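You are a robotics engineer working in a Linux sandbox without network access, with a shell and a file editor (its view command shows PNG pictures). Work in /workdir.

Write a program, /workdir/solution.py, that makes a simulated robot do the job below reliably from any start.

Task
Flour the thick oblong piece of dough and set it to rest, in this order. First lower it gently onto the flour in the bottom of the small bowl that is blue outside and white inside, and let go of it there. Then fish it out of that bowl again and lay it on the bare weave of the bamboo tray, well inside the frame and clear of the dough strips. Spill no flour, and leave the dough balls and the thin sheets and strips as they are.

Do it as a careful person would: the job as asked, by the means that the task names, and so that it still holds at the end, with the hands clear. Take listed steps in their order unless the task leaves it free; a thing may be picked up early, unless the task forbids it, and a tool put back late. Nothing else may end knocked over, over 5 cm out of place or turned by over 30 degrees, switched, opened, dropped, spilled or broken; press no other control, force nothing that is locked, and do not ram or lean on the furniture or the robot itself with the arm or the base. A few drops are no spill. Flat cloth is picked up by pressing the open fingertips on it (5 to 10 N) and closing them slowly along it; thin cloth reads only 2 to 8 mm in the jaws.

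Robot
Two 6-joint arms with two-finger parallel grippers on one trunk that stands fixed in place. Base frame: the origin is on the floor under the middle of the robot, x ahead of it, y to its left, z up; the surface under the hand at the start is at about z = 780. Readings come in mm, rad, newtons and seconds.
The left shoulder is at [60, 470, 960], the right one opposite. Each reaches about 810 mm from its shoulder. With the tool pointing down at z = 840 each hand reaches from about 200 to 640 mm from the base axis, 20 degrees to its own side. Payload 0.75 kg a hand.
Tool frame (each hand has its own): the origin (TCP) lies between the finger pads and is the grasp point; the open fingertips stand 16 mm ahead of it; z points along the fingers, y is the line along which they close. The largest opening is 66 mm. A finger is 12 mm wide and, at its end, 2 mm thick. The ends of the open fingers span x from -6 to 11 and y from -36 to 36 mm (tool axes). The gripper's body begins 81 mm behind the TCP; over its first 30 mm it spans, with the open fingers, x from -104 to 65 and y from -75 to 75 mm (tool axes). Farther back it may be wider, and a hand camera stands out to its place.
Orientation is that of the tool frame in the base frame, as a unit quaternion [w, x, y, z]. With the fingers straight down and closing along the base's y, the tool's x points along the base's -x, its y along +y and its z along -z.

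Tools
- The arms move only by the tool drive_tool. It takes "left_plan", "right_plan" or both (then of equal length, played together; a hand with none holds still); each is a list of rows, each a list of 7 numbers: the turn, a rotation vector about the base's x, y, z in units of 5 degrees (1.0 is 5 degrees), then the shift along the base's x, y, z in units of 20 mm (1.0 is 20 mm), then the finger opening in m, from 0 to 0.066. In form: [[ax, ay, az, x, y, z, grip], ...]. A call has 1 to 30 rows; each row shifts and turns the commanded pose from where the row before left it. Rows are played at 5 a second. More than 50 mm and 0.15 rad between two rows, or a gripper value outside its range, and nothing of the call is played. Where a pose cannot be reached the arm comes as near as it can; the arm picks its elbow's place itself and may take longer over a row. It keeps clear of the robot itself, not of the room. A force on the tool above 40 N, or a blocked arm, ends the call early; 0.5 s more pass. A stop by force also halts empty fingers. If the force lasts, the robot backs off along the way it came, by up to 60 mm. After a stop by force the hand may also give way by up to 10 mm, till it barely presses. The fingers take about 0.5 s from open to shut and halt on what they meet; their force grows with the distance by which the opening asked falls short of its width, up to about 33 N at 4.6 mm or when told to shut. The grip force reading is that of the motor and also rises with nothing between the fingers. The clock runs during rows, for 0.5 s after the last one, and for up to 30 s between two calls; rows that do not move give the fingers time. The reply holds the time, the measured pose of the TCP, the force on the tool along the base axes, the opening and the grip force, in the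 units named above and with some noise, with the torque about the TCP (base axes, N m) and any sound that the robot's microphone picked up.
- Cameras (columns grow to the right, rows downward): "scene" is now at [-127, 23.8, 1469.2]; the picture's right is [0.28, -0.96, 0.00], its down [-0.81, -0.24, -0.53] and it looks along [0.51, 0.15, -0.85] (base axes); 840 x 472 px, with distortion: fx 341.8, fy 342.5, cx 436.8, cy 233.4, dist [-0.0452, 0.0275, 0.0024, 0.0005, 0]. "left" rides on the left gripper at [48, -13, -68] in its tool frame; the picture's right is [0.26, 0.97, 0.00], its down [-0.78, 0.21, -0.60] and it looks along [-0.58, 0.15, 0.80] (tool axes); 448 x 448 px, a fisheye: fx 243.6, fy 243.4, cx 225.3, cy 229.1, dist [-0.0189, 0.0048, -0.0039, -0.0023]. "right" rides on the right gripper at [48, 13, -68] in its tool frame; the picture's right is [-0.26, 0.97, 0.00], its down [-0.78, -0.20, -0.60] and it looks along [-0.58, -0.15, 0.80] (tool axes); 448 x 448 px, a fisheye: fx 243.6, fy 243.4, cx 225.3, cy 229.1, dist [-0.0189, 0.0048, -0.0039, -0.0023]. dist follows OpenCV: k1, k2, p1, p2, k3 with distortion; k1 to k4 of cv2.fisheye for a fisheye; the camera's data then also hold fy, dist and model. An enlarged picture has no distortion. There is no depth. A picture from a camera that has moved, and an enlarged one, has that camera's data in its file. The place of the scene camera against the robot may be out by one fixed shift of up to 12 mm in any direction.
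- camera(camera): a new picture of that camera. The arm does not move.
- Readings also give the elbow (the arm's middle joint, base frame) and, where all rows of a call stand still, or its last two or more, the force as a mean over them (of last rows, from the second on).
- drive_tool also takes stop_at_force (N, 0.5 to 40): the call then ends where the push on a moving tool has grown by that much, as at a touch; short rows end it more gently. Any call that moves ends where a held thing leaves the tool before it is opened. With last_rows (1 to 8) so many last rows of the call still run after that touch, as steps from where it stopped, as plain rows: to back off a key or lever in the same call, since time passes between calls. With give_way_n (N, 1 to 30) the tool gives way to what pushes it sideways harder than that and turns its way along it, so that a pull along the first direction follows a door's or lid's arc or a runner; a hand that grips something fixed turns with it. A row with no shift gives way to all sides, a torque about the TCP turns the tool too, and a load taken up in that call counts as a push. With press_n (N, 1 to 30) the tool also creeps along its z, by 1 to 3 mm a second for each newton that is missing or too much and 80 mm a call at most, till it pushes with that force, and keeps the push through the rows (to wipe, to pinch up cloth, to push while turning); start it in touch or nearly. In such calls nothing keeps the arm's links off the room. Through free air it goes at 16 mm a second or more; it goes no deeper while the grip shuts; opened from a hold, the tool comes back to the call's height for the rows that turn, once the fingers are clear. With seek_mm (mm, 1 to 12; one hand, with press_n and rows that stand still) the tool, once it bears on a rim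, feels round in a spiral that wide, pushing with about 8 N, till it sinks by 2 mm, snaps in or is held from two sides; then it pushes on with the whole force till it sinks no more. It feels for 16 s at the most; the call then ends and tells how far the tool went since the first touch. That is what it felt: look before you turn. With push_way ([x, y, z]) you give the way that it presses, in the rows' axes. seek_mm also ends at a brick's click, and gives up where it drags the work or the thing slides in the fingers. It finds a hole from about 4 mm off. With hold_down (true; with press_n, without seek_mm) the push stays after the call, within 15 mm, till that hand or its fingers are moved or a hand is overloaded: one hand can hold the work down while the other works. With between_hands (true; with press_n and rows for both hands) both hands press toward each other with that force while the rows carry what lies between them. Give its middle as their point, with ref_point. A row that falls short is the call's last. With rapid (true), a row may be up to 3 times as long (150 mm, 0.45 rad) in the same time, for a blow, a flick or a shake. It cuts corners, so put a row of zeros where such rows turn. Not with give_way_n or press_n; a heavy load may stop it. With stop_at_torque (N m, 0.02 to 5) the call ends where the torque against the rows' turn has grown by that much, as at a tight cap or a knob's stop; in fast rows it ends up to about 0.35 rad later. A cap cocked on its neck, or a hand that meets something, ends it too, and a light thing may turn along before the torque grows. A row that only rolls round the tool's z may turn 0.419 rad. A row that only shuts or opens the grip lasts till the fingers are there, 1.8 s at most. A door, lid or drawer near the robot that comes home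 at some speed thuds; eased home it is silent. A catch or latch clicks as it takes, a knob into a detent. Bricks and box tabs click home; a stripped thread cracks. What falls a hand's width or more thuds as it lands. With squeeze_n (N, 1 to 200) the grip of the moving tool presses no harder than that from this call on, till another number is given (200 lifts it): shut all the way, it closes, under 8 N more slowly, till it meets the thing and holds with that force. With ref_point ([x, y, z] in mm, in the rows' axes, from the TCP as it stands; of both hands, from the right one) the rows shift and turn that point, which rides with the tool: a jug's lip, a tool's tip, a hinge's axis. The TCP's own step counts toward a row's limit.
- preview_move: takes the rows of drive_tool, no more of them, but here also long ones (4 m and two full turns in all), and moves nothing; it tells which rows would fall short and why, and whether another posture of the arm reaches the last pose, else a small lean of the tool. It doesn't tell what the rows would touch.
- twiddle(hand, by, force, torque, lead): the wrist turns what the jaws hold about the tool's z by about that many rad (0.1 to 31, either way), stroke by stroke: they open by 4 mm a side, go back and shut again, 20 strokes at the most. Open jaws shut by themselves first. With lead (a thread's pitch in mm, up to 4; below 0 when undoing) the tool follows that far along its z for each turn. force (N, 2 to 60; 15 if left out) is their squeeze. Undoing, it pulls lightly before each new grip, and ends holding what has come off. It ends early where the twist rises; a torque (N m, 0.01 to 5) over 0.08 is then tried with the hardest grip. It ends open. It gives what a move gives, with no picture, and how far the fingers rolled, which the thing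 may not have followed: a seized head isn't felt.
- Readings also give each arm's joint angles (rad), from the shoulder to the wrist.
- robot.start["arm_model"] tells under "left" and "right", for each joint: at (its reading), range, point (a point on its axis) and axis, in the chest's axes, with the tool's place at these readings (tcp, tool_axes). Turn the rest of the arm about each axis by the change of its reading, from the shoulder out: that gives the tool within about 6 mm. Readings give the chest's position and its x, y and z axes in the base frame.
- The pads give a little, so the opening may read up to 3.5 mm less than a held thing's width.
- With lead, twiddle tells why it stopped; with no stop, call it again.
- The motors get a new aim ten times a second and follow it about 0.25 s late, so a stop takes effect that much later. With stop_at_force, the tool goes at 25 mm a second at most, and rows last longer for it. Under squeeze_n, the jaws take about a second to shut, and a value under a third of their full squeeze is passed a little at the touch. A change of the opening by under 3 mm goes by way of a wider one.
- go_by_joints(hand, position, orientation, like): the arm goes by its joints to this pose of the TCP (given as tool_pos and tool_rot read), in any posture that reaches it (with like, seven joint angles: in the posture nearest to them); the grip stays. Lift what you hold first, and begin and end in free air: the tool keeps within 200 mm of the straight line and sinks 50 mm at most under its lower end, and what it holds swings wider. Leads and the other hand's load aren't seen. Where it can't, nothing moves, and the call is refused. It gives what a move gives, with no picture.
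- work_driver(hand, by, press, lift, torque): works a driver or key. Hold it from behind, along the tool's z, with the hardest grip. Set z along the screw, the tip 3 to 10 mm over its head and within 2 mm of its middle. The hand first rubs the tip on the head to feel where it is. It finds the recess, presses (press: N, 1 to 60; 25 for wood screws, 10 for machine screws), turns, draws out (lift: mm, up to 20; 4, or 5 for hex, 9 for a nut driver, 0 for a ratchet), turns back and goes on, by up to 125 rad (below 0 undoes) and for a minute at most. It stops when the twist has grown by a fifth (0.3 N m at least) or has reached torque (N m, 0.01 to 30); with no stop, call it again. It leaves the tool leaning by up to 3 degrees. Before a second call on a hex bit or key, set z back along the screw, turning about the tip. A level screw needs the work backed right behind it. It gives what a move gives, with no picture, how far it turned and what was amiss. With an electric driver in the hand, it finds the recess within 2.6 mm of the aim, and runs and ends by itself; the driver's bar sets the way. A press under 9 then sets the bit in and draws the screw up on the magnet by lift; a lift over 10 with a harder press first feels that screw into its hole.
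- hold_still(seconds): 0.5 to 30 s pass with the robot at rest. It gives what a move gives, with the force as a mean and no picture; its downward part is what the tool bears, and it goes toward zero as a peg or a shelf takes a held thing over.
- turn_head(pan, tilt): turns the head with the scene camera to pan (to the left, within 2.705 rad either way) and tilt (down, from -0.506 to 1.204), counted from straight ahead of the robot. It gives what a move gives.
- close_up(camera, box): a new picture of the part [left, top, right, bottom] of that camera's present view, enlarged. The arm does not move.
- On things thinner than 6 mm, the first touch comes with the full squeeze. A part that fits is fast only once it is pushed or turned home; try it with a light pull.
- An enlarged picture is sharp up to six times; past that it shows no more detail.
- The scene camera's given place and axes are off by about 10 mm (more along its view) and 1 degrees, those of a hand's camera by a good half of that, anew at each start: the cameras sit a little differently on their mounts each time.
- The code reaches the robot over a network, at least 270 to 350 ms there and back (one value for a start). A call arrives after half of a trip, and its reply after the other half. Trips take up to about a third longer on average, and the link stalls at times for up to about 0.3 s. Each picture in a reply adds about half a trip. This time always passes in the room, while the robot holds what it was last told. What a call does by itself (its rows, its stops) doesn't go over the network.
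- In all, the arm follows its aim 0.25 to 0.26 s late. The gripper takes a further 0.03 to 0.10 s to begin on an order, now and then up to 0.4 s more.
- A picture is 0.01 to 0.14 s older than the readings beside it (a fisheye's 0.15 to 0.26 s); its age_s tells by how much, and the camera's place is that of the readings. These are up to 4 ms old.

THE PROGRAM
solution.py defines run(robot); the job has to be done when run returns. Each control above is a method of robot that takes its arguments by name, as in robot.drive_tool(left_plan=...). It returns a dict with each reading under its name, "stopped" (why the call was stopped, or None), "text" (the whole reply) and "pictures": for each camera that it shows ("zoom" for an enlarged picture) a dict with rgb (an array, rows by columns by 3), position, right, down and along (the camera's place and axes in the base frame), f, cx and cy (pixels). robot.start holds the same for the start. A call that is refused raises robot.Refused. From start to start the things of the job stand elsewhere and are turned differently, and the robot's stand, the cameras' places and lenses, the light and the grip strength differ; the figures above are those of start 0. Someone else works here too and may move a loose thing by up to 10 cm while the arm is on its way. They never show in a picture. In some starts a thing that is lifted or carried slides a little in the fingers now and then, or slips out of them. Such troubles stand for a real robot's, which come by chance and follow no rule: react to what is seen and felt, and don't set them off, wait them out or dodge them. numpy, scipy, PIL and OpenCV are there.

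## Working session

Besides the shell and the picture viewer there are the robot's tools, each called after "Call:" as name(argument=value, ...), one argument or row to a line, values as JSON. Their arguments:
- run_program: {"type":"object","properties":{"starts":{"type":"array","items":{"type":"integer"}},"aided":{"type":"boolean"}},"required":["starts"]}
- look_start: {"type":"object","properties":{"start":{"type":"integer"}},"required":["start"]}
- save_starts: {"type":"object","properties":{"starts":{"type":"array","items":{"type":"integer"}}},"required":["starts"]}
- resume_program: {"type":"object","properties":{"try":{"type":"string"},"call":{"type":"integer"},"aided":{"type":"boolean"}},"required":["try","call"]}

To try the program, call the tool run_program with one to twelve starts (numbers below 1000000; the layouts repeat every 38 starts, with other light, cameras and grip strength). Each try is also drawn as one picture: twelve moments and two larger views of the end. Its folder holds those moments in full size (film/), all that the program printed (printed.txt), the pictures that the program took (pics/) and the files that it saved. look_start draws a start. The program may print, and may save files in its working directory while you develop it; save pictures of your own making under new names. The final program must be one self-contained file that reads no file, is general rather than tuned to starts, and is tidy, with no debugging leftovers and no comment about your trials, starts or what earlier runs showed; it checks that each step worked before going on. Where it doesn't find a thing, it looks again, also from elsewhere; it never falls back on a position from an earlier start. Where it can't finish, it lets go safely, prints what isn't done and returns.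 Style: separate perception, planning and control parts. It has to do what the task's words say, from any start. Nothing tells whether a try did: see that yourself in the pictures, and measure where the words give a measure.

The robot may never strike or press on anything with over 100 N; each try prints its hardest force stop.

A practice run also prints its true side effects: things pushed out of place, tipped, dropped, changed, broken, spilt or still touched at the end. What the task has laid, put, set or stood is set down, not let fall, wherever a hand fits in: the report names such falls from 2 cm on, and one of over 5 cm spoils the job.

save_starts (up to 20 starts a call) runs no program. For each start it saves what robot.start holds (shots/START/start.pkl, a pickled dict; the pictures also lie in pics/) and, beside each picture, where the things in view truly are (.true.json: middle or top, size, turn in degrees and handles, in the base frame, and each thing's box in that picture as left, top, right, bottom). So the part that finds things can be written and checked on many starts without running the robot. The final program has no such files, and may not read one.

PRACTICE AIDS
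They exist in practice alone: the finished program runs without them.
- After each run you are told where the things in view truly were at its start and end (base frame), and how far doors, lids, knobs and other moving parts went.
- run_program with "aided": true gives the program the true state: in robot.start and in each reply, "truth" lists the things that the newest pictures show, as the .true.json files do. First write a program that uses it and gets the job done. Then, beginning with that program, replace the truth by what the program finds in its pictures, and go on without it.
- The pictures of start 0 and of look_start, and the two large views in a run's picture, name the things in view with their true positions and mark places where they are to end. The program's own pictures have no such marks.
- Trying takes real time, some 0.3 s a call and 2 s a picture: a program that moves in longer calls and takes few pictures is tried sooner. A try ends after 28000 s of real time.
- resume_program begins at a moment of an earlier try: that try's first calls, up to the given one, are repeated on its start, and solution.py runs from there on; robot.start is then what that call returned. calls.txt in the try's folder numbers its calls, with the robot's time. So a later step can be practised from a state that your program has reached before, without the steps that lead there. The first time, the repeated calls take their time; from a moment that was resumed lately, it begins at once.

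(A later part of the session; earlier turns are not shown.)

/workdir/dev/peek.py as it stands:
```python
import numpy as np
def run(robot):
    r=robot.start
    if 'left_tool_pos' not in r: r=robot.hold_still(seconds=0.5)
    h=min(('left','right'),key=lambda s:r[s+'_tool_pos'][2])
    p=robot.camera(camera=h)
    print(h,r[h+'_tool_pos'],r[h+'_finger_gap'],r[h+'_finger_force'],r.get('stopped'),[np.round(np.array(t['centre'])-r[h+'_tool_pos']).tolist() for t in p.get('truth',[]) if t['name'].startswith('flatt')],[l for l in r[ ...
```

Call:
run_program(
  starts=[1059,1060,1061,1062,1063,1064,1065,1066,1067,1068,1069,1070],
)

```text
start 1059: the program ran to its end; ended at 258 s after 144 calls; force stops 0; side effects: something was spilt; picture: runs/158_start1059/film.png
truly, at the start (base frame, mm): flattened dough piece middle [427.0, -215.0, 784.0]; cereal bowl middle [364.0, 120.0, 814.0], turned -69.0 degrees; bamboo tray middle [730.0, 422.0, 796.0], turned -90.0 degrees; dough lump middle [616.0, 74.0, 827.0]; floury dough bowl middle [608.0, 58.0, 827.0], turned -90.0 degrees
truly, at the end (base frame, mm): flattened dough piece middle [669.0, 462.0, 798.0]; cereal bowl middle [364.0, 120.0, 814.0], turned -69.0 degrees; bamboo tray middle [730.0, 422.0, 796.0], turned -90.0 degrees; pasta machine crank middle [503.0, -495.0, 871.0], turned to -0.0 degrees (shut 0.0, open 360.0); left wide noodle roller middle [563.0, -600.0, 887.0], turned to 0.0 degrees (shut 0.0, open 360.0); right wide noodle roller middle [562.0, -617.0, 887.0], turned to 0.0 degrees (shut 0.0, open 360.0); plain roller middle [566.0, -548.0, 880.0], turned to -0.0 degrees (shut 0.0, open 360.0); left fine noodle roller middle [561.0, -635.0, 887.0], turned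 to 0.0 degrees (shut 0.0, open 360.0); right fine noodle roller middle [560.0, -652.0, 887.0], turned to 0.0 degrees (shut 0.0, open 360.0); thickness dial middle [668.0, -536.0, 880.0], turned to 45.0 degrees (shut 0.0, open 270.0)
truly, parts that move: pasta machine crank turns from 0 (shut) to 360 (open) degrees: -0 at the start, -0 to -0 on the way, -0 at the end; plain roller turns from 0 (shut) to 360 (open) degrees: -0 at the start, -0 to -0 on the way, -0 at the end; left wide noodle roller turns from 0 (shut) to 360 (open) degrees: 0 at the start, 0 to 0 on the way, 0 at the end; right wide noodle roller turns from 0 (shut) to 360 (open) degrees: 0 at the start, 0 to 0 on the way, 0 at the end; right fine noodle roller turns from 0 (shut) to 360 (open) degrees: 0 at the start, 0 to 0 on the way, 0 at the end; thickness dial turns from 0 (shut) to 270 (open) degrees: 45 at the start, 45 to 45 on the way, 45 at the end; left fine noodle roller turns from 0 (shut) to 360 (open) degrees: 0 at the start, 0 to 0 on the way, 0 at the end
Done: the floured dough rests on the tray's bare weave.

start 1060: the program ran to its end; ended at 197 s after 110 calls; force stops 0; side effects: none; picture: runs/158_start1060/film.png
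truly, at the start (base frame, mm): flattened dough piece middle [427.0, -215.0, 784.0]; cereal bowl middle [369.0, 94.0, 814.0], turned 107.0 degrees; bamboo tray middle [741.0, 439.0, 796.0], turned 89.0 degrees; floury dough bowl middle [608.0, 58.0, 827.0], turned -90.0 degrees
truly, at the end (base frame, mm): flattened dough piece middle [625.0, 364.0, 797.0]; cereal bowl middle [369.0, 94.0, 814.0], turned 107.0 degrees; bamboo tray middle [741.0, 439.0, 796.0], turned 89.0 degrees; pasta machine crank middle [503.0, -495.0, 871.0], turned to -0.0 degrees (shut 0.0, open 360.0); left wide noodle roller middle [563.0, -600.0, 887.0], turned to 0.0 degrees (shut 0.0, open 360.0); right wide noodle roller middle [562.0, -617.0, 887.0], turned to 0.0 degrees (shut 0.0, open 360.0); plain roller middle [566.0, -548.0, 880.0], turned to -0.0 degrees (shut 0.0, open 360.0); left fine noodle roller middle [561.0, -635.0, 887.0], turned to 0.0 degrees (shut 0.0, open 360.0); right fine noodle roller middle [560.0, -652.0, 887.0], turned to 0.0 degrees (shut 0.0, open 360.0); thickness dial middle [668.0, -536.0, 880.0], turned to 45.0 degrees (shut 0.0, open 270.0); rested dough strip middle [605.0, 544.0, 791.0], its own corners [[680.0, 529.0, 790.0], [680.0, 555.0, 790.0], [531.0, 558.0, 790.0], [531.0, 532.0, 790.0]], 100% lying open; rested dough strip middle [617.0, 581.0, 791.0], its own corners [[699.0, 562.0, 791.0], [700.0, 591.0, 791.0], [535.0, 600.0, 790.0], [533.0, 571.0, 791.0]], 100% lying open; rested dough strip middle [608.0, 468.0, 791.0], its own corners [[687.0, 451.0, 790.0], [687.0, 478.0, 791.0], [530.0, 484.0, 791.0], [529.0, 457.0, 791.0]], 100% lying open; rested dough strip middle [620.0, 505.0, 791.0], its own corners [[708.0, 489.0, 790.0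], [708.0, 520.0, 791.0], [531.0, 520.0, 791.0], [532.0, 489.0, 791.0]], 100% lying open
truly, parts that move: pasta machine crank turns from 0 (shut) to 360 (open) degrees: -0 at the start, -0 to -0 on the way, -0 at the end; right wide noodle roller turns from 0 (shut) to 360 (open) degrees: 0 at the start, 0 to 0 on the way, 0 at the end; plain roller turns from 0 (shut) to 360 (open) degrees: -0 at the start, -0 to -0 on the way, -0 at the end; left wide noodle roller turns from 0 (shut) to 360 (open) degrees: 0 at the start, 0 to 0 on the way, 0 at the end; right fine noodle roller turns from 0 (shut) to 360 (open) degrees: 0 at the start, 0 to 0 on the way, 0 at the end; thickness dial turns from 0 (shut) to 270 (open) degrees: 45 at the start, 45 to 45 on the way, 45 at the end; left fine noodle roller turns from 0 (shut) to 360 (open) degrees: 0 at the start, 0 to 0 on the way, 0 at the end
Done: the floured dough rests on the tray's bare weave.

start 1061: the program ran to its end; ended at 194 s after 106 calls; force stops 0; side effects: none; picture: runs/158_start1061/film.png
truly, at the start (base frame, mm): flattened dough piece middle [427.0, -215.0, 784.0]; cereal bowl middle [328.0, 64.0, 814.0], turned 55.0 degrees; bamboo tray middle [730.0, 422.0, 796.0], turned -90.0 degrees; dough lump middle [616.0, 74.0, 827.0]; floury dough bowl middle [608.0, 58.0, 827.0], turned -90.0 degrees; purple spatula middle [522.0, -296.0, 784.0], turned -151.0 degrees
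truly, at the end (base frame, mm): flattened dough piece middle [665.0, 470.0, 799.0]; cereal bowl middle [328.0, 64.0, 814.0], turned 55.0 degrees; bamboo tray middle [730.0, 422.0, 796.0], turned -90.0 degrees; pasta machine crank middle [503.0, -495.0, 871.0], turned to -0.0 degrees (shut 0.0, open 360.0); left wide noodle roller middle [563.0, -600.0, 887.0], turned to 0.0 degrees (shut 0.0, open 360.0); right wide noodle roller middle [562.0, -617.0, 887.0], turned to 0.0 degrees (shut 0.0, open 360.0); plain roller middle [566.0, -548.0, 880.0], turned to -0.0 degrees (shut 0.0, open 360.0); left fine noodle roller middle [561.0, -635.0, 887.0], turned to 0.0 degrees (shut 0.0, open 360.0); right fine noodle roller middle [560.0, -652.0, 887.0], turned to 0.0 degrees (shut 0.0, open 360.0); thickness dial middle [668.0, -536.0, 880.0], turned to 45.0 degrees (shut 0.0, open 270.0)
truly, parts that move: pasta machine crank turns from 0 (shut) to 360 (open) degrees: -0 at the start, -0 to -0 on the way, -0 at the end; right wide noodle roller turns from 0 (shut) to 360 (open) degrees: 0 at the start, 0 to 0 on the way, 0 at the end; plain roller turns from 0 (shut) to 360 (open) degrees: -0 at the start, -0 to -0 on the way, -0 at the end; left fine noodle roller turns from 0 (shut) to 360 (open) degrees: 0 at the start, 0 to 0 on the way, 0 at the end; right fine noodle roller turns from 0 (shut) to 360 (open) degrees: 0 at the start, 0 to 0 on the way, 0 at the end; left wide noodle roller turns from 0 (shut) to 360 (open) degrees: 0 at the start, 0 to 0 on the way, 0 at the end; thickness dial turns from 0 (shut) to 270 (open) degrees: 45 at the start, 45 to 45 on the way, 45 at the end
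Done: the floured dough rests on the tray's bare weave.

start 1062: the program ran to its end; ended at 211 s after 120 calls; force stops 0; side effects: none; picture: runs/158_start1062/film.png
truly, at the start (base frame, mm): flattened dough piece middle [427.0, -165.0, 784.0]; cereal bowl middle [339.0, 76.0, 814.0], turned -164.0 degrees; bamboo tray middle [645.0, 496.0, 796.0], turned 88.0 degrees; dough lump middle [616.0, 124.0, 827.0]; floury dough bowl middle [608.0, 108.0, 827.0], turned -90.0 degrees; rested dough strip middle [513.0, 527.0, 791.0], its own corners [[591.0, 509.0, 790.0], [592.0, 536.0, 791.0], [434.0, 544.0, 791.0], [433.0, 517.0, 791.0]], 100% lying open; purple spatula middle [522.0, -246.0, 784.0], turned -151.0 degrees
truly, at the end (base frame, mm): flattened dough piece middle [670.0, 436.0, 796.0]; cereal bowl middle [339.0, 76.0, 814.0], turned -164.0 degrees; bamboo tray middle [645.0, 496.0, 796.0], turned 88.0 degrees; pasta machine crank middle [503.0, -445.0, 871.0], turned to -0.0 degrees (shut 0.0, open 360.0); right wide noodle roller middle [562.0, -566.0, 887.0], turned to 0.0 degrees (shut 0.0, open 360.0); left fine noodle roller middle [561.0, -585.0, 887.0], turned to 0.0 degrees (shut 0.0, open 360.0); left wide noodle roller middle [563.0, -549.0, 887.0], turned to 0.0 degrees (shut 0.0, open 360.0); right fine noodle roller middle [560.0, -602.0, 887.0], turned to 0.0 degrees (shut 0.0, open 360.0); plain roller middle [566.0, -498.0, 880.0], turned to -0.0 degrees (shut 0.0, open 360.0); rested dough strip middle [513.0, 527.0, 791.0], its own corners [[591.0, 509.0, 790.0], [592.0, 536.0, 791.0], [434.0, 544.0, 791.0], [433.0, 517.0, 791.0]], 100% lying open; rested dough strip middle [511.0, 603.0,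 791.0], its own corners [[585.0, 587.0, 790.0], [585.0, 613.0, 790.0], [437.0, 619.0, 790.0], [436.0, 593.0, 790.0]], 100% lying open; rested dough strip middle [525.0, 564.0, 791.0], its own corners [[613.0, 547.0, 790.0], [613.0, 578.0, 791.0], [436.0, 581.0, 791.0], [436.0, 550.0, 791.0]], 100% lying open; rested dough strip middle [523.0, 641.0, 791.0], its own corners [[605.0, 620.0, 791.0], [607.0, 649.0, 791.0], [441.0, 661.0, 790.0], [440.0, 632.0, 791.0]], 100% lying open; thickness dial middle [668.0, -486.0, 880.0], turned to 45.0 degrees (shut 0.0, open 270.0)
truly, parts that move: pasta machine crank turns from 0 (shut) to 360 (open) degrees: -0 at the start, -0 to -0 on the way, -0 at the end; right wide noodle roller turns from 0 (shut) to 360 (open) degrees: 0 at the start, 0 to 0 on the way, 0 at the end; right fine noodle roller turns from 0 (shut) to 360 (open) degrees: 0 at the start, 0 to 0 on the way, 0 at the end; plain roller turns from 0 (shut) to 360 (open) degrees: -0 at the start, -0 to -0 on the way, -0 at the end; thickness dial turns from 0 (shut) to 270 (open) degrees: 45 at the start, 45 to 45 on the way, 45 at the end; left wide noodle roller turns from 0 (shut) to 360 (open) degrees: 0 at the start, 0 to 0 on the way, 0 at the end; left fine noodle roller turns from 0 (shut) to 360 (open) degrees: 0 at the start, 0 to 0 on the way, 0 at the end
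Done: the floured dough rests on the tray's bare weave.

start 1063: the program ran to its end; ended at 266 s after 150 calls; force stops 0; side effects: none; picture: runs/158_start1063/film.png
truly, at the start (base frame, mm): flattened dough piece middle [477.0, -215.0, 784.0]; cereal bowl middle [394.0, 103.0, 814.0], turned -168.0 degrees; bamboo tray middle [780.0, 422.0, 796.0], turned -90.0 degrees; floury dough bowl middle [658.0, 58.0, 827.0], turned -90.0 degrees; dough lump middle [666.0, 74.0, 827.0]
truly, at the end (base frame, mm): flattened dough piece middle [684.0, 463.0, 799.0]; cereal bowl middle [394.0, 103.0, 814.0], turned -168.0 degrees; bamboo tray middle [780.0, 423.0, 796.0], turned -90.0 degrees; pasta machine crank middle [553.0, -495.0, 871.0], turned to -0.0 degrees (shut 0.0, open 360.0); left wide noodle roller middle [613.0, -600.0, 887.0], turned to 0.0 degrees (shut 0.0, open 360.0); right wide noodle roller middle [612.0, -617.0, 887.0], turned to 0.0 degrees (shut 0.0, open 360.0); left fine noodle roller middle [611.0, -635.0, 887.0], turned to 0.0 degrees (shut 0.0, open 360.0); plain roller middle [616.0, -548.0, 880.0], turned to -0.0 degrees (shut 0.0, open 360.0); right fine noodle roller middle [610.0, -652.0, 887.0], turned to 0.0 degrees (shut 0.0, open 360.0)
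truly, parts that move: pasta machine crank turns from 0 (shut) to 360 (open) degrees: -0 at the start, -0 to -0 on the way, -0 at the end; right wide noodle roller turns from 0 (shut) to 360 (open) degrees: 0 at the start, 0 to 0 on the way, 0 at the end; plain roller turns from 0 (shut) to 360 (open) degrees: -0 at the start, -0 to -0 on the way, -0 at the end; right fine noodle roller turns from 0 (shut) to 360 (open) degrees: 0 at the start, 0 to 0 on the way, 0 at the end; left wide noodle roller turns from 0 (shut) to 360 (open) degrees: 0 at the start, 0 to 0 on the way, 0 at the end; thickness dial turns from 0 (shut) to 270 (open) degrees: 45 at the start, 45 to 45 on the way, 45 at the end; left fine noodle roller turns from 0 (shut) to 360 (open) degrees: 0 at the start, 0 to 0 on the way, 0 at the end
Done: the floured dough rests on the tray's bare weave.

start 1064: the program ran to its end; ended at 256 s after 146 calls; force stops 0; side effects: something was spilt; picture: runs/158_start1064/film.png
truly, at the start (base frame, mm): flattened dough piece middle [427.0, -165.0, 784.0]; cereal bowl middle [283.0, 183.0, 814.0], turned -112.0 degrees; bamboo tray middle [730.0, 472.0, 796.0], turned -90.0 degrees; floury dough bowl middle [608.0, 108.0, 827.0], turned -90.0 degrees; dough lump middle [616.0, 124.0, 827.0]; purple spatula middle [522.0, -246.0, 784.0], turned -151.0 degrees
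truly, at the end (base frame, mm): flattened dough piece middle [672.0, 499.0, 799.0]; cereal bowl middle [283.0, 183.0, 814.0], turned -112.0 degrees; bamboo tray middle [730.0, 472.0, 796.0], turned -90.0 degrees; pasta machine crank middle [503.0, -445.0, 871.0], turned to -0.0 degrees (shut 0.0, open 360.0); left fine noodle roller middle [561.0, -585.0, 887.0], turned to 0.0 degrees (shut 0.0, open 360.0); right wide noodle roller middle [562.0, -567.0, 887.0], turned to 0.0 degrees (shut 0.0, open 360.0); right fine noodle roller middle [560.0, -602.0, 887.0], turned to 0.0 degrees (shut 0.0, open 360.0); left wide noodle roller middle [563.0, -550.0, 887.0], turned to 0.0 degrees (shut 0.0, open 360.0); plain roller middle [566.0, -498.0, 880.0], turned to -0.0 degrees (shut 0.0, open 360.0); thickness dial middle [668.0, -486.0, 880.0], turned to 45.0 degrees (shut 0.0, open 270.0)
truly, parts that move: pasta machine crank turns from 0 (shut) to 360 (open) degrees: -0 at the start, -0 to -0 on the way, -0 at the end; right wide noodle roller turns from 0 (shut) to 360 (open) degrees: 0 at the start, 0 to 0 on the way, 0 at the end; left fine noodle roller turns from 0 (shut) to 360 (open) degrees: 0 at the start, 0 to 0 on the way, 0 at the end; right fine noodle roller turns from 0 (shut) to 360 (open) degrees: 0 at the start, 0 to 0 on the way, 0 at the end; plain roller turns from 0 (shut) to 360 (open) degrees: -0 at the start, -0 to -0 on the way, -0 at the end; thickness dial turns from 0 (shut) to 270 (open) degrees: 45 at the start, 45 to 45 on the way, 45 at the end; left wide noodle roller turns from 0 (shut) to 360 (open) degrees: 0 at the start, 0 to 0 on the way, 0 at the end
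Done: the floured dough rests on the tray's bare weave.

start 1065: the program ran to its end; ended at 198 s after 107 calls; force stops 0; side effects: none; picture: runs/158_start1065/film.png
truly, at the start (base frame, mm): flattened dough piece middle [427.0, -215.0, 784.0]; cereal bowl middle [280.0, 116.0, 814.0], turned -58.0 degrees; bamboo tray middle [742.0, 454.0, 796.0], turned 89.0 degrees; floury dough bowl middle [608.0, 58.0, 827.0], turned -90.0 degrees; dough lump middle [616.0, 74.0, 827.0]; purple spatula middle [522.0, -296.0, 784.0], turned -151.0 degrees
truly, at the end (base frame, mm): flattened dough piece middle [628.0, 376.0, 798.0]; cereal bowl middle [280.0, 116.0, 814.0], turned -58.0 degrees; bamboo tray middle [742.0, 454.0, 796.0], turned 89.0 degrees; pasta machine crank middle [503.0, -495.0, 871.0], turned to -0.0 degrees (shut 0.0, open 360.0); left wide noodle roller middle [563.0, -600.0, 887.0], turned to 0.0 degrees (shut 0.0, open 360.0); right wide noodle roller middle [562.0, -617.0, 887.0], turned to 0.0 degrees (shut 0.0, open 360.0); plain roller middle [566.0, -548.0, 880.0], turned to -0.0 degrees (shut 0.0, open 360.0); left fine noodle roller middle [561.0, -635.0, 887.0], turned to 0.0 degrees (shut 0.0, open 360.0); right fine noodle roller middle [560.0, -652.0, 887.0], turned to 0.0 degrees (shut 0.0, open 360.0); rested dough strip middle [606.0, 559.0, 791.0], its own corners [[681.0, 544.0, 790.0], [681.0, 570.0, 790.0], [532.0, 573.0, 790.0], [532.0, 547.0, 790.0]], 100% lying open; thickness dial middle [668.0, -536.0, 880.0], turned to 45.0 degrees (shut 0.0, open 270.0); rested dough strip middle [609.0, 483.0, 791.0], its own corners [[688.0, 466.0, 790.0], [688.0, 493.0, 791.0], [531.0, 499.0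, 791.0], [530.0, 472.0, 791.0]], 100% lying open; rested dough strip middle [618.0, 597.0, 791.0], its own corners [[700.0, 577.0, 791.0], [701.0, 606.0, 791.0], [536.0, 615.0, 790.0], [535.0, 586.0, 791.0]], 100% lying open; rested dough strip middle [621.0, 520.0, 791.0], its own corners [[709.0, 504.0, 790.0], [709.0, 535.0, 791.0], [532.0, 536.0, 791.0], [533.0, 505.0, 791.0]], 100% lying open
truly, parts that move: pasta machine crank turns from 0 (shut) to 360 (open) degrees: -0 at the start, -0 to -0 on the way, -0 at the end; right wide noodle roller turns from 0 (shut) to 360 (open) degrees: 0 at the start, 0 to 0 on the way, 0 at the end; plain roller turns from 0 (shut) to 360 (open) degrees: -0 at the start, -0 to -0 on the way, -0 at the end; right fine noodle roller turns from 0 (shut) to 360 (open) degrees: 0 at the start, 0 to 0 on the way, 0 at the end; thickness dial turns from 0 (shut) to 270 (open) degrees: 45 at the start, 45 to 45 on the way, 45 at the end; left wide noodle roller turns from 0 (shut) to 360 (open) degrees: 0 at the start, 0 to 0 on the way, 0 at the end; left fine noodle roller turns from 0 (shut) to 360 (open) degrees: 0 at the start, 0 to 0 on the way, 0 at the end
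Done: the floured dough rests on the tray's bare weave.

start 1066: the program ran to its end; ended at 184 s after 104 calls; force stops 0; side effects: none; picture: runs/158_start1066/film.png
truly, at the start (base frame, mm): flattened dough piece middle [427.0, -265.0, 784.0]; cereal bowl middle [328.0, -4.0, 814.0], turned -60.0 degrees; bamboo tray middle [730.0, 372.0, 796.0], turned -90.0 degrees; floury dough bowl middle [608.0, 8.0, 827.0], turned -90.0 degrees; dough lump middle [616.0, 24.0, 827.0]
truly, at the end (base frame, mm): flattened dough piece middle [670.0, 416.0, 797.0]; cereal bowl middle [328.0, -4.0, 814.0], turned -60.0 degrees; bamboo tray middle [730.0, 372.0, 796.0], turned -90.0 degrees; pasta machine crank middle [503.0, -545.0, 871.0], turned to -0.0 degrees (shut 0.0, open 360.0); plain roller middle [566.0, -598.0, 880.0], turned to -0.0 degrees (shut 0.0, open 360.0); left wide noodle roller middle [563.0, -650.0, 887.0], turned to 0.0 degrees (shut 0.0, open 360.0); right wide noodle roller middle [562.0, -667.0, 887.0], turned to 0.0 degrees (shut 0.0, open 360.0); left fine noodle roller middle [561.0, -685.0, 887.0], turned to 0.0 degrees (shut 0.0, open 360.0); right fine noodle roller middle [560.0, -702.0, 887.0], turned to 0.0 degrees (shut 0.0, open 360.0); thickness dial middle [668.0, -586.0, 880.0], turned to 45.0 degrees (shut 0.0, open 270.0); purple spatula middle [522.0, -346.0, 784.0], turned -151.0 degrees
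truly, parts that move: pasta machine crank turns from 0 (shut) to 360 (open) degrees: -0 at the start, -0 to -0 on the way, -0 at the end; plain roller turns from 0 (shut) to 360 (open) degrees: -0 at the start, -0 to -0 on the way, -0 at the end; right wide noodle roller turns from 0 (shut) to 360 (open) degrees: 0 at the start, 0 to 0 on the way, 0 at the end; right fine noodle roller turns from 0 (shut) to 360 (open) degrees: 0 at the start, 0 to 0 on the way, 0 at the end; thickness dial turns from 0 (shut) to 270 (open) degrees: 45 at the start, 45 to 45 on the way, 45 at the end; left wide noodle roller turns from 0 (shut) to 360 (open) degrees: 0 at the start, 0 to 0 on the way, 0 at the end; left fine noodle roller turns from 0 (shut) to 360 (open) degrees: 0 at the start, 0 to 0 on the way, 0 at the end
Done: the floured dough rests on the tray's bare weave.

start 1067: the program ran to its end; ended at 252 s after 138 calls; force stops 0; side effects: none; picture: runs/158_start1067/film.png
truly, at the start (base frame, mm): flattened dough piece middle [427.0, -215.0, 784.0]; cereal bowl middle [303.0, 143.0, 814.0], turned -30.0 degrees; bamboo tray middle [680.0, 440.0, 796.0], turned -95.0 degrees; floury dough bowl middle [608.0, 58.0, 827.0], turned -90.0 degrees; dough lump middle [616.0, 74.0, 827.0]
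truly, at the end (base frame, mm): flattened dough piece middle [632.0, 487.0, 800.0]; cereal bowl middle [303.0, 143.0, 814.0], turned -30.0 degrees; bamboo tray middle [680.0, 440.0, 796.0], turned -95.0 degrees; pasta machine crank middle [503.0, -495.0, 871.0], turned to -0.0 degrees (shut 0.0, open 360.0); left wide noodle roller middle [563.0, -600.0, 887.0], turned to 0.0 degrees (shut 0.0, open 360.0); right wide noodle roller middle [562.0, -617.0, 887.0], turned to 0.0 degrees (shut 0.0, open 360.0); left fine noodle roller middle [561.0, -635.0, 887.0], turned to 0.0 degrees (shut 0.0, open 360.0); plain roller middle [566.0, -548.0, 880.0], turned to -0.0 degrees (shut 0.0, open 360.0); right fine noodle roller middle [560.0, -652.0, 887.0], turned to 0.0 degrees (shut 0.0, open 360.0); thickness dial middle [668.0, -536.0, 880.0], turned to 45.0 degrees (shut 0.0, open 270.0)
truly, parts that move: pasta machine crank turns from 0 (shut) to 360 (open) degrees: -0 at the start, -0 to -0 on the way, -0 at the end; right wide noodle roller turns from 0 (shut) to 360 (open) degrees: 0 at the start, 0 to 0 on the way, 0 at the end; plain roller turns from 0 (shut) to 360 (open) degrees: -0 at the start, -0 to -0 on the way, -0 at the end; right fine noodle roller turns from 0 (shut) to 360 (open) degrees: 0 at the start, 0 to 0 on the way, 0 at the end; left wide noodle roller turns from 0 (shut) to 360 (open) degrees: 0 at the start, 0 to 0 on the way, 0 at the end; thickness dial turns from 0 (shut) to 270 (open) degrees: 45 at the start, 45 to 45 on the way, 45 at the end; left fine noodle roller turns from 0 (shut) to 360 (open) degrees: 0 at the start, 0 to 0 on the way, 0 at the end
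Done: the floured dough rests on the tray's bare weave.

start 1068: the program ran to its end; ended at 200 s after 107 calls; force stops 0; side effects: none; picture: runs/158_start1068/film.png
truly, at the start (base frame, mm): flattened dough piece middle [427.0, -215.0, 784.0]; cereal bowl middle [373.0, 93.0, 814.0], turned 154.0 degrees; bamboo tray middle [730.0, 422.0, 796.0], turned -90.0 degrees; floury dough bowl middle [608.0, 58.0, 827.0], turned -90.0 degrees; purple spatula middle [522.0, -296.0, 784.0], turned -151.0 degrees; dough lump middle [616.0, 74.0, 827.0]
truly, at the end (base frame, mm): flattened dough piece middle [663.0, 470.0, 797.0]; cereal bowl middle [373.0, 93.0, 814.0], turned 154.0 degrees; bamboo tray middle [730.0, 422.0, 796.0], turned -90.0 degrees; pasta machine crank middle [503.0, -495.0, 871.0], turned to -0.0 degrees (shut 0.0, open 360.0); left wide noodle roller middle [563.0, -600.0, 887.0], turned to 0.0 degrees (shut 0.0, open 360.0); right wide noodle roller middle [562.0, -617.0, 887.0], turned to 0.0 degrees (shut 0.0, open 360.0); left fine noodle roller middle [561.0, -635.0, 887.0], turned to 0.0 degrees (shut 0.0, open 360.0); plain roller middle [566.0, -548.0, 880.0], turned to -0.0 degrees (shut 0.0, open 360.0); right fine noodle roller middle [560.0, -652.0, 887.0], turned to 0.0 degrees (shut 0.0, open 360.0); thickness dial middle [668.0, -536.0, 880.0], turned to 45.0 degrees (shut 0.0, open 270.0)
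truly, parts that move: pasta machine crank turns from 0 (shut) to 360 (open) degrees: -0 at the start, -0 to -0 on the way, -0 at the end; right wide noodle roller turns from 0 (shut) to 360 (open) degrees: 0 at the start, 0 to 0 on the way, 0 at the end; left fine noodle roller turns from 0 (shut) to 360 (open) degrees: 0 at the start, 0 to 0 on the way, 0 at the end; plain roller turns from 0 (shut) to 360 (open) degrees: -0 at the start, -0 to -0 on the way, -0 at the end; left wide noodle roller turns from 0 (shut) to 360 (open) degrees: 0 at the start, 0 to 0 on the way, 0 at the end; right fine noodle roller turns from 0 (shut) to 360 (open) degrees: 0 at the start, 0 to 0 on the way, 0 at the end; thickness dial turns from 0 (shut) to 270 (open) degrees: 45 at the start, 45 to 45 on the way, 45 at the end
Done: the floured dough rests on the tray's bare weave.

start 1069: the program ran to its end; ended at 204 s after 104 calls; force stops 0; side effects: none; picture: runs/158_start1069/film.png
truly, at the start (base frame, mm): flattened dough piece middle [477.0, -215.0, 784.0]; cereal bowl middle [325.0, -41.0, 814.0], turned -148.0 degrees; bamboo tray middle [775.0, 445.0, 796.0], turned 93.0 degrees; dough lump middle [666.0, 74.0, 827.0]; floury dough bowl middle [658.0, 58.0, 827.0], turned -90.0 degrees; rested dough strip middle [640.0, 464.0, 791.0], its own corners [[720.0, 453.0, 790.0], [719.0, 480.0, 791.0], [561.0, 474.0, 791.0], [562.0, 447.0, 791.0]], 100% lying open; purple spatula middle [572.0, -296.0, 784.0], turned -151.0 degrees; rested dough strip middle [649.0, 502.0, 791.0], its own corners [[739.0, 493.0, 790.0], [736.0, 524.0, 791.0], [560.0, 511.0, 791.0], [562.0, 480.0, 791.0]], 100% lying open
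truly, at the end (base frame, mm): flattened dough piece middle [673.0, 365.0, 798.0]; cereal bowl middle [325.0, -41.0, 814.0], turned -148.0 degrees; bamboo tray middle [775.0, 445.0, 796.0], turned 93.0 degrees; pasta machine crank middle [553.0, -495.0, 871.0], turned to -0.0 degrees (shut 0.0, open 360.0); left wide noodle roller middle [613.0, -600.0, 887.0], turned to 0.0 degrees (shut 0.0, open 360.0); right wide noodle roller middle [612.0, -617.0, 887.0], turned to 0.0 degrees (shut 0.0, open 360.0); plain roller middle [616.0, -548.0, 880.0], turned to -0.0 degrees (shut 0.0, open 360.0); left fine noodle roller middle [611.0, -635.0, 887.0], turned to 0.0 degrees (shut 0.0, open 360.0); right fine noodle roller middle [610.0, -652.0, 887.0], turned to 0.0 degrees (shut 0.0, open 360.0); rested dough strip middle [632.0, 540.0, 791.0], its own corners [[707.0, 530.0, 791.0], [705.0, 556.0, 790.0], [557.0, 548.0, 790.0], [559.0, 523.0, 790.0]], 100% lying open; rested dough strip middle [641.0, 578.0, 791.0], its own corners [[724.0, 565.0, 791.0], [723.0, 594.0, 791.0], [558.0, 591.0, 790.0], [559.0, 562.0, 791.0]], 100% lying open; thickness dial middle [718.0, -536.0, 880.0], turned to 45.0 degrees (shut 0.0, open 270.0)
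truly, parts that move: pasta machine crank turns from 0 (shut) to 360 (open) degrees: -0 at the start, -0 to -0 on the way, -0 at the end; right wide noodle roller turns from 0 (shut) to 360 (open) degrees: 0 at the start, 0 to 0 on the way, 0 at the end; plain roller turns from 0 (shut) to 360 (open) degrees: -0 at the start, -0 to -0 on the way, -0 at the end; right fine noodle roller turns from 0 (shut) to 360 (open) degrees: 0 at the start, 0 to 0 on the way, 0 at the end; left wide noodle roller turns from 0 (shut) to 360 (open) degrees: 0 at the start, 0 to 0 on the way, 0 at the end; thickness dial turns from 0 (shut) to 270 (open) degrees: 45 at the start, 45 to 45 on the way, 45 at the end; left fine noodle roller turns from 0 (shut) to 360 (open) degrees: 0 at the start, 0 to 0 on the way, 0 at the end
Done: the floured dough rests on the tray's bare weave.

start 1070: the program ran to its end; ended at 246 s after 141 calls; force stops 0; side effects: spilled 5 ml or g; something was spilt; picture: runs/158_start1070/film.png
truly, at the start (base frame, mm): flattened dough piece middle [427.0, -215.0, 784.0]; cereal bowl middle [328.0, 155.0, 814.0], turned 115.0 degrees; bamboo tray middle [730.0, 422.0, 796.0], turned -90.0 degrees; floury dough bowl middle [608.0, 58.0, 827.0], turned -90.0 degrees; dough lump middle [616.0, 74.0, 827.0]
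truly, at the end (base frame, mm): flattened dough piece middle [656.0, 465.0, 799.0]; cereal bowl middle [328.0, 155.0, 814.0], turned 115.0 degrees; bamboo tray middle [730.0, 422.0, 796.0], turned -90.0 degrees; pasta machine crank middle [503.0, -495.0, 871.0], turned to -0.0 degrees (shut 0.0, open 360.0); left wide noodle roller middle [563.0, -600.0, 887.0], turned to 0.0 degrees (shut 0.0, open 360.0); right wide noodle roller middle [562.0, -617.0, 887.0], turned to 0.0 degrees (shut 0.0, open 360.0); plain roller middle [566.0, -548.0, 880.0], turned to -0.0 degrees (shut 0.0, open 360.0); left fine noodle roller middle [561.0, -635.0, 887.0], turned to 0.0 degrees (shut 0.0, open 360.0); right fine noodle roller middle [560.0, -652.0, 887.0], turned to 0.0 degrees (shut 0.0, open 360.0); thickness dial middle [668.0, -536.0, 880.0], turned to 45.0 degrees (shut 0.0, open 270.0)
truly, parts that move: pasta machine crank turns from 0 (shut) to 360 (open) degrees: -0 at the start, -0 to -0 on the way, -0 at the end; right wide noodle roller turns from 0 (shut) to 360 (open) degrees: 0 at the start, 0 to 0 on the way, 0 at the end; plain roller turns from 0 (shut) to 360 (open) degrees: -0 at the start, -0 to -0 on the way, -0 at the end; right fine noodle roller turns from 0 (shut) to 360 (open) degrees: 0 at the start, 0 to 0 on the way, 0 at the end; thickness dial turns from 0 (shut) to 270 (open) degrees: 45 at the start, 45 to 45 on the way, 45 at the end; left wide noodle roller turns from 0 (shut) to 360 (open) degrees: 0 at the start, 0 to 0 on the way, 0 at the end; left fine noodle roller turns from 0 (shut) to 360 (open) degrees: 0 at the start, 0 to 0 on the way, 0 at the end
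Done: the floured dough rests on the tray's bare weave.
```

```bash
cd /workdir && for s in 1059 1064 1070; do echo $s; awk 'NR>74{printf "%s:%s(%.1f) ", $1, substr($4,1,2), $2-p} {p=$2}' runs/158_start$s/calls.txt; echo; done; cp dev/peek.py solution.py; cat dev/flour.py | head -20; cat dev/pz.py; cd dev; python pz.py 157
```

```text
1059
75:dr(3.1) 76:dr(1.2) 77:dr(1.1) 78:dr(3.5) 79:dr(1.6) 80:ho(1.4) 81:ho(1.3) 82:dr(1.0) 83:dr(1.1) 84:dr(1.8) 85:dr(1.0) 86:dr(1.5) 87:dr(2.1) 88:dr(1.8) 89:dr(1.9) 90:dr(2.7) 91:ca(0.4) 92:dr(1.4) 93:ca(0.3) 94:dr(1.5) 95:ca(0.4) 96:dr(1.8) 97:dr(1.6) 98:dr(1.3) 99:dr(1.3) 100:dr(1.3) 101:dr(1.1) 102:dr(2.8) 103:dr(3.0) 104:dr(1.4) 105:dr(3.2) 106:cl(0.4) 107:dr(4.1) 108:ca(0.4) 109:dr(4.4) 110:ca(0.4) 111:cl(0.5) 112:dr(1.9) 113:ca(0.3) 114:cl(0.6) 115:dr(2.0) 116:dr(1.9) 117:dr(1.2) 118:dr(1.3) 119:dr(1.2) 120:dr(1.0) 121:dr(2.3) 122:dr(1.0) 123:dr(1.6) 124:dr(1.8) 125:ho(1.3) 126:dr(1.0) 127:dr(1.1) 128:dr(2.2) 129:dr(1.5) 130:dr(2.7) 131:dr(3.6) 132:cl(0.3) 133:dr(2.1) 134:dr(1.3) 135:dr(1.2) 136:dr(1.2) 137:dr(1.2) 138:dr(1.3) 139:dr(1.1) 140:dr(4.4) 141:dr(2.9) 142:dr(1.5) 143:dr(3.0) 144:cl(0.4) 
1064
75:dr(1.5) 76:ca(0.3) 77:dr(2.5) 78:dr(1.3) 79:dr(1.0) 80:dr(2.4) 81:dr(1.1) 82:dr(1.0) 83:dr(1.0) 84:dr(1.1) 85:dr(1.0) 86:dr(1.0) 87:dr(2.1) 88:dr(1.9) 89:dr(2.0) 90:dr(2.4) 91:ca(0.4) 92:dr(1.4) 93:ca(0.3) 94:dr(1.4) 95:ca(0.4) 96:dr(1.8) 97:dr(1.6) 98:dr(1.2) 99:dr(1.3) 100:dr(1.2) 101:dr(1.0) 102:dr(3.7) 103:dr(2.7) 104:dr(1.4) 105:dr(3.0) 106:cl(0.3) 107:dr(4.0) 108:ca(0.3) 109:dr(4.5) 110:ca(0.4) 111:cl(0.6) 112:dr(2.0) 113:ca(0.3) 114:cl(0.6) 115:dr(2.0) 116:dr(1.8) 117:dr(1.3) 118:dr(1.2) 119:dr(1.2) 120:dr(1.0) 121:dr(2.5) 122:dr(1.6) 123:dr(1.5) 124:dr(1.5) 125:dr(1.0) 126:dr(1.0) 127:dr(1.5) 128:dr(1.0) 129:dr(1.0) 130:dr(2.3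) 131:dr(1.4) 132:dr(2.9) 133:dr(3.4) 134:cl(0.3) 135:dr(2.2) 136:dr(1.3) 137:dr(1.2) 138:dr(1.2) 139:dr(1.2) 140:dr(1.1) 141:dr(1.0) 142:dr(4.4) 143:dr(2.8) 144:dr(1.5) 145:dr(2.8) 146:cl(0.3) 
1070
75:dr(2.2) 76:ca(0.3) 77:dr(1.5) 78:ca(0.3) 79:dr(2.5) 80:dr(1.2) 81:dr(1.2) 82:dr(2.3) 83:dr(1.5) 84:dr(1.0) 85:ho(1.3) 86:dr(1.8) 87:dr(1.1) 88:dr(2.0) 89:dr(1.8) 90:dr(1.9) 91:dr(2.7) 92:ca(0.3) 93:dr(1.6) 94:ca(0.3) 95:dr(1.4) 96:ca(0.3) 97:dr(1.9) 98:dr(1.6) 99:dr(1.2) 100:dr(1.3) 101:dr(1.2) 102:dr(2.8) 103:dr(2.9) 104:dr(1.2) 105:dr(3.0) 106:cl(0.3) 107:dr(4.2) 108:ca(0.3) 109:dr(4.4) 110:ca(0.3) 111:cl(0.5) 112:dr(1.8) 113:ca(0.4) 114:cl(0.5) 115:dr(2.0) 116:dr(1.8) 117:dr(1.2) 118:dr(1.3) 119:dr(1.2) 120:dr(1.0) 121:dr(2.4) 122:dr(1.0) 123:dr(1.6) 124:dr(1.7) 125:dr(1.0) 126:dr(1.0) 127:dr(2.3) 128:dr(1.2) 129:dr(2.5) 130:dr(3.4) 131:cl(0.4) 132:dr(2.0) 133:dr(1.2) 134:dr(1.3) 135:dr(1.3) 136:dr(1.0) 137:dr(4.5) 138:dr(3.0) 139:dr(1.4) 140:dr(2.9) 141:cl(0.3) 
from lib import *
import re
ims=[];lab=[]
for a in sys.argv[1:]:
  for d in sorted(glob.glob(f'/workdir/runs/{a}*')):
    r=d.split('/')[-1]; L=log(r); Z=pics(L,'zoom')
    col=[]
    for i,p in (Z[0],Z[-1]):
        v=View(p); b=find_bowl(v,TABLE_FRONT,(300.,500.)); t=TopView(v,b,42,790,.6).rgb; col.append(bgr(t/np.percentile(t,99)*255,2.2))
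    ims.append(np.vstack(col)); lab.append(r.replace('_start','s'))
    out=[]
    for l in open(d+'/printed.txt'):
        m=re.search(r'(grip_by_steps|pinch|grip|let_go) \[[^]]*\] \[([^]]*)\] F \[([^]]*)\]',l)
        if m:
            p=np.array(m[2].split(),float)
            if np.linalg.norm(p[:2]-b)<40: out.append(f'{m[1][0]}{p[2]:.0f}')
    print(r[9:],*out,end='; ')
mont(ims,'/tmp/m.png',12,.8,labels=lab);print('ok')
import sys,glob,re,numpy as np
for a in sys.argv[1:]:
  for d in sorted(glob.glob(f'/workdir/runs/{a}_*')):
    T=open(d+'/printed.txt').read().split('\n'); out=[]; last=None; dz=None
    for i,l in enumerate(T):
        m=re.search(r'fit_hand_error \[[^]]*\] (\S+)',l)
        if m: dz=m[1]
        m=re.search(r'(sink|pinch|grip_by_steps|grip|let_go) \[[^]]*\] \[([^]]*)\] F \[([^]]*)\] gap (\S+) (\S+)',l)
        if m:
            p=np.array(m[2].split(),float)
            if m[1]=='sink': last=p
            elif 794<p[2]<812 and p[0]<480: out.append(f'{m[1][:3]} {last[2]:.1f}>{p[2]:.1f}'+(f' g{m[4]}/{m[5]}' if m[1]!='let_go' else '')+f' dz{dz}')
        if 'lost' in l: out.append('LOST')
    print(d[-12:],' | '.join(out))
57_start1027 let 802.3>802.9 dz-1.3 | pin 803.6>800.7 g4.8/2.7 dz0.1
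57_start1035 let 801.4>795.7 dz-0.9 | pin 803.1>799.1 g5.2/2.3 dz-2.6
57_start1039 let 801.8>799.8 dz3.6 | pin 802.2>794.8 g3.3/2.8 dz1.9
57_start1050 let 803.1>801.6 dz0.8 | pin 803.4>799.9 g4.1/2.4 dz0.8
57_start1051 let 802.8>800.3 dz-0.9 | pin 802.4>799.6 g1.1/27.8 dz-0.9
57_start1052 let 802.7>799.8 dz5.0 | pin 803.4>800.3 g5.0/3.1 dz5.0
57_start1053 let 802.8>799.2 dz0.3 | pin 802.9>800.0 g4.7/1.8 dz-0.6
57_start1054 let 802.1>799.6 dz3.1 | pin 800.4>796.2 g5.2/1.8 dz-1.1
57_start1055 let 802.7>798.8 dz1.1 | pin 803.5>799.4 g3.8/3.2 dz-0.1
57_start1056 let 802.0>803.4 dz0.6 | pin 802.6>797.0 g4.3/3.1 dz1.6
57_start1057 let 802.8>795.6 dz-1.7 | pin 803.0>800.4 g4.2/2.7 dz-0.6
57_start1058 let 803.0>801.1 dz3.5 | pin 803.6>801.0 g4.8/1.8 dz1.9
```

Call:
resume_program(
  try="158_start1070",
  call=120,
  aided=true,
)

```text
start 1070: the program ran to its end; ended at 209 s after 1 calls; force stops 0; side effects: spilled 4 ml or g; something was spilt; picture: runs/159_start1070/film.png
truly, at the start (base frame, mm): flattened dough piece middle [427.0, -215.0, 784.0]; cereal bowl middle [328.0, 155.0, 814.0], turned 115.0 degrees; bamboo tray middle [730.0, 422.0, 796.0], turned -90.0 degrees; floury dough bowl middle [608.0, 58.0, 827.0], turned -90.0 degrees; dough lump middle [616.0, 74.0, 827.0]
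truly, at the end (base frame, mm): flattened dough piece middle [327.0, 157.0, 807.0]; cereal bowl middle [328.0, 155.0, 814.0], turned 115.0 degrees; bamboo tray middle [730.0, 422.0, 796.0], turned -90.0 degrees; pasta machine crank middle [503.0, -495.0, 871.0], turned to -0.0 degrees (shut 0.0, open 360.0); floury dough bowl middle [608.0, 58.0, 827.0], turned -90.0 degrees; dough lump middle [616.0, 74.0, 827.0]; left wide noodle roller middle [563.0, -600.0, 887.0], turned to 0.0 degrees (shut 0.0, open 360.0); right wide noodle roller middle [562.0, -617.0, 887.0], turned to 0.0 degrees (shut 0.0, open 360.0); plain roller middle [566.0, -548.0, 880.0], turned to -0.0 degrees (shut 0.0, open 360.0); left fine noodle roller middle [561.0, -635.0, 887.0], turned to 0.0 degrees (shut 0.0, open 360.0); right fine noodle roller middle [560.0, -652.0, 887.0], turned to 0.0 degrees (shut 0.0, open 360.0); thickness dial middle [668.0, -536.0, 880.0], turned to 45.0 degrees (shut 0.0, open 270.0)
truly, parts that move: pasta machine crank turns from 0 (shut) to 360 (open) degrees: -0 at the start, -0 to -0 on the way, -0 at the end; right wide noodle roller turns from 0 (shut) to 360 (open) degrees: 0 at the start, 0 to 0 on the way, 0 at the end; plain roller turns from 0 (shut) to 360 (open) degrees: -0 at the start, -0 to -0 on the way, -0 at the end; right fine noodle roller turns from 0 (shut) to 360 (open) degrees: 0 at the start, 0 to 0 on the way, 0 at the end; thickness dial turns from 0 (shut) to 270 (open) degrees: 45 at the start, 45 to 45 on the way, 45 at the end; left wide noodle roller turns from 0 (shut) to 360 (open) degrees: 0 at the start, 0 to 0 on the way, 0 at the end; left fine noodle roller turns from 0 (shut) to 360 (open) degrees: 0 at the start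, 0 to 0 on the way, 0 at the end
left [331.4, 154.9, 817.7] 37.8 0.0 None [[-4.0, 2.0, -11.0]] []
```

Call:
resume_program(
  try="158_start1064",
  call=120,
  aided=true,
)

```text
start 1064: the program ran to its end; ended at 213 s after 1 calls; force stops 0; side effects: something was spilt; picture: runs/160_start1064/film.png
truly, at the start (base frame, mm): flattened dough piece middle [427.0, -165.0, 784.0]; cereal bowl middle [283.0, 183.0, 814.0], turned -112.0 degrees; bamboo tray middle [730.0, 472.0, 796.0], turned -90.0 degrees; floury dough bowl middle [608.0, 108.0, 827.0], turned -90.0 degrees; dough lump middle [616.0, 124.0, 827.0]; purple spatula middle [522.0, -246.0, 784.0], turned -151.0 degrees
truly, at the end (base frame, mm): flattened dough piece middle [285.0, 182.0, 806.0]; cereal bowl middle [283.0, 183.0, 814.0], turned -112.0 degrees; bamboo tray middle [730.0, 472.0, 796.0], turned -90.0 degrees; pasta machine crank middle [503.0, -445.0, 871.0], turned to -0.0 degrees (shut 0.0, open 360.0); left fine noodle roller middle [561.0, -585.0, 887.0], turned to 0.0 degrees (shut 0.0, open 360.0); right wide noodle roller middle [562.0, -567.0, 887.0], turned to 0.0 degrees (shut 0.0, open 360.0); right fine noodle roller middle [560.0, -602.0, 887.0], turned to 0.0 degrees (shut 0.0, open 360.0); left wide noodle roller middle [563.0, -550.0, 887.0], turned to 0.0 degrees (shut 0.0, open 360.0); plain roller middle [566.0, -498.0, 880.0], turned to -0.0 degrees (shut 0.0, open 360.0); floury dough bowl middle [608.0, 108.0, 827.0], turned -90.0 degrees; dough lump middle [616.0, 124.0, 827.0]; thickness dial middle [668.0, -486.0, 880.0], turned to 45.0 degrees (shut 0.0, open 270.0)
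truly, parts that move: pasta machine crank turns from 0 (shut) to 360 (open) degrees: -0 at the start, -0 to -0 on the way, -0 at the end; right wide noodle roller turns from 0 (shut) to 360 (open) degrees: 0 at the start, 0 to 0 on the way, 0 at the end; left fine noodle roller turns from 0 (shut) to 360 (open) degrees: 0 at the start, 0 to 0 on the way, 0 at the end; right fine noodle roller turns from 0 (shut) to 360 (open) degrees: 0 at the start, 0 to 0 on the way, 0 at the end; plain roller turns from 0 (shut) to 360 (open) degrees: -0 at the start, -0 to -0 on the way, -0 at the end; thickness dial turns from 0 (shut) to 270 (open) degrees: 45 at the start, 45 to 45 on the way, 45 at the end; left wide noodle roller turns from 0 (shut) to 360 (open) degrees: 0 at the start, 0 to 0 on the way, 0 at the end
left [283.1, 177.1, 817.3] 38.0 0.0 None [[2.0, 5.0, -11.0]] []
```

Call:
resume_program(
  try="158_start1059",
  call=120,
  aided=true,
)

```text
start 1059: the program ran to its end; ended at 217 s after 1 calls; force stops 0; side effects: none; picture: runs/161_start1059/film.png
truly, at the start (base frame, mm): flattened dough piece middle [427.0, -215.0, 784.0]; cereal bowl middle [364.0, 120.0, 814.0], turned -69.0 degrees; bamboo tray middle [730.0, 422.0, 796.0], turned -90.0 degrees; dough lump middle [616.0, 74.0, 827.0]; floury dough bowl middle [608.0, 58.0, 827.0], turned -90.0 degrees
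truly, at the end (base frame, mm): flattened dough piece middle [364.0, 119.0, 804.0]; cereal bowl middle [364.0, 120.0, 814.0], turned -69.0 degrees; bamboo tray middle [730.0, 422.0, 796.0], turned -90.0 degrees; floury dough bowl middle [608.0, 58.0, 827.0], turned -90.0 degrees; dough lump middle [616.0, 74.0, 827.0]; pasta machine crank middle [503.0, -495.0, 871.0], turned to -0.0 degrees (shut 0.0, open 360.0); left wide noodle roller middle [563.0, -600.0, 887.0], turned to 0.0 degrees (shut 0.0, open 360.0); right wide noodle roller middle [562.0, -617.0, 887.0], turned to 0.0 degrees (shut 0.0, open 360.0); plain roller middle [566.0, -548.0, 880.0], turned to -0.0 degrees (shut 0.0, open 360.0); left fine noodle roller middle [561.0, -635.0, 887.0], turned to 0.0 degrees (shut 0.0, open 360.0); right fine noodle roller middle [560.0, -652.0, 887.0], turned to 0.0 degrees (shut 0.0, open 360.0); thickness dial middle [668.0, -536.0, 880.0], turned to 45.0 degrees (shut 0.0, open 270.0); purple spatula middle [522.0, -296.0, 784.0], turned -151.0 degrees
truly, parts that move: pasta machine crank turns from 0 (shut) to 360 (open) degrees: -0 at the start, -0 to -0 on the way, -0 at the end; plain roller turns from 0 (shut) to 360 (open) degrees: -0 at the start, -0 to -0 on the way, -0 at the end; thickness dial turns from 0 (shut) to 270 (open) degrees: 45 at the start, 45 to 45 on the way, 45 at the end; left wide noodle roller turns from 0 (shut) to 360 (open) degrees: 0 at the start, 0 to 0 on the way, 0 at the end; right wide noodle roller turns from 0 (shut) to 360 (open) degrees: 0 at the start, 0 to 0 on the way, 0 at the end; left fine noodle roller turns from 0 (shut) to 360 (open) degrees: 0 at the start, 0 to 0 on the way, 0 at the end; right fine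 noodle roller turns from 0 (shut) to 360 (open) degrees: 0 at the start, 0 to 0 on the way, 0 at the end
left [366.0, 116.2, 815.7] 37.9 0.1 None [[-2.0, 3.0, -12.0]] []
```

Call:
resume_program(
  try="158_start1070",
  call=101,
  aided=true,
)

```text
start 1070: the program ran to its end; ended at 178 s after 1 calls; force stops 0; side effects: spilled 4 ml or g; dough piece is still touched; something was spilt; picture: runs/162_start1070/film.png
truly, at the start (base frame, mm): flattened dough piece middle [427.0, -215.0, 784.0]; cereal bowl middle [328.0, 155.0, 814.0], turned 115.0 degrees; bamboo tray middle [730.0, 422.0, 796.0], turned -90.0 degrees; floury dough bowl middle [608.0, 58.0, 827.0], turned -90.0 degrees; dough lump middle [616.0, 74.0, 827.0]
truly, at the end (base frame, mm): flattened dough piece middle [326.0, 157.0, 807.0]; cereal bowl middle [328.0, 155.0, 814.0], turned 115.0 degrees; bamboo tray middle [730.0, 422.0, 796.0], turned -90.0 degrees; pasta machine crank middle [503.0, -495.0, 871.0], turned to -0.0 degrees (shut 0.0, open 360.0); floury dough bowl middle [608.0, 58.0, 827.0], turned -90.0 degrees; dough lump middle [616.0, 74.0, 827.0]; left wide noodle roller middle [563.0, -600.0, 887.0], turned to 0.0 degrees (shut 0.0, open 360.0); right wide noodle roller middle [562.0, -617.0, 887.0], turned to 0.0 degrees (shut 0.0, open 360.0); plain roller middle [566.0, -548.0, 880.0], turned to -0.0 degrees (shut 0.0, open 360.0); left fine noodle roller middle [561.0, -635.0, 887.0], turned to 0.0 degrees (shut 0.0, open 360.0); right fine noodle roller middle [560.0, -652.0, 887.0], turned to 0.0 degrees (shut 0.0, open 360.0); thickness dial middle [668.0, -536.0, 880.0], turned to 45.0 degrees (shut 0.0, open 270.0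)
truly, parts that move: pasta machine crank turns from 0 (shut) to 360 (open) degrees: -0 at the start, -0 to -0 on the way, -0 at the end; right wide noodle roller turns from 0 (shut) to 360 (open) degrees: 0 at the start, 0 to 0 on the way, 0 at the end; plain roller turns from 0 (shut) to 360 (open) degrees: -0 at the start, -0 to -0 on the way, -0 at the end; right fine noodle roller turns from 0 (shut) to 360 (open) degrees: 0 at the start, 0 to 0 on the way, 0 at the end; thickness dial turns from 0 (shut) to 270 (open) degrees: 45 at the start, 45 to 45 on the way, 45 at the end; left wide noodle roller turns from 0 (shut) to 360 (open) degrees: 0 at the start, 0 to 0 on the way, 0 at the end; left fine noodle roller turns from 0 (shut) to 360 (open) degrees: 0 at the start, 0 to 0 on the way, 0 at the end
left [331.0, 156.0, 816.6] 2.0 11.8 None [[-5.0, 1.0, -10.0]] []
```

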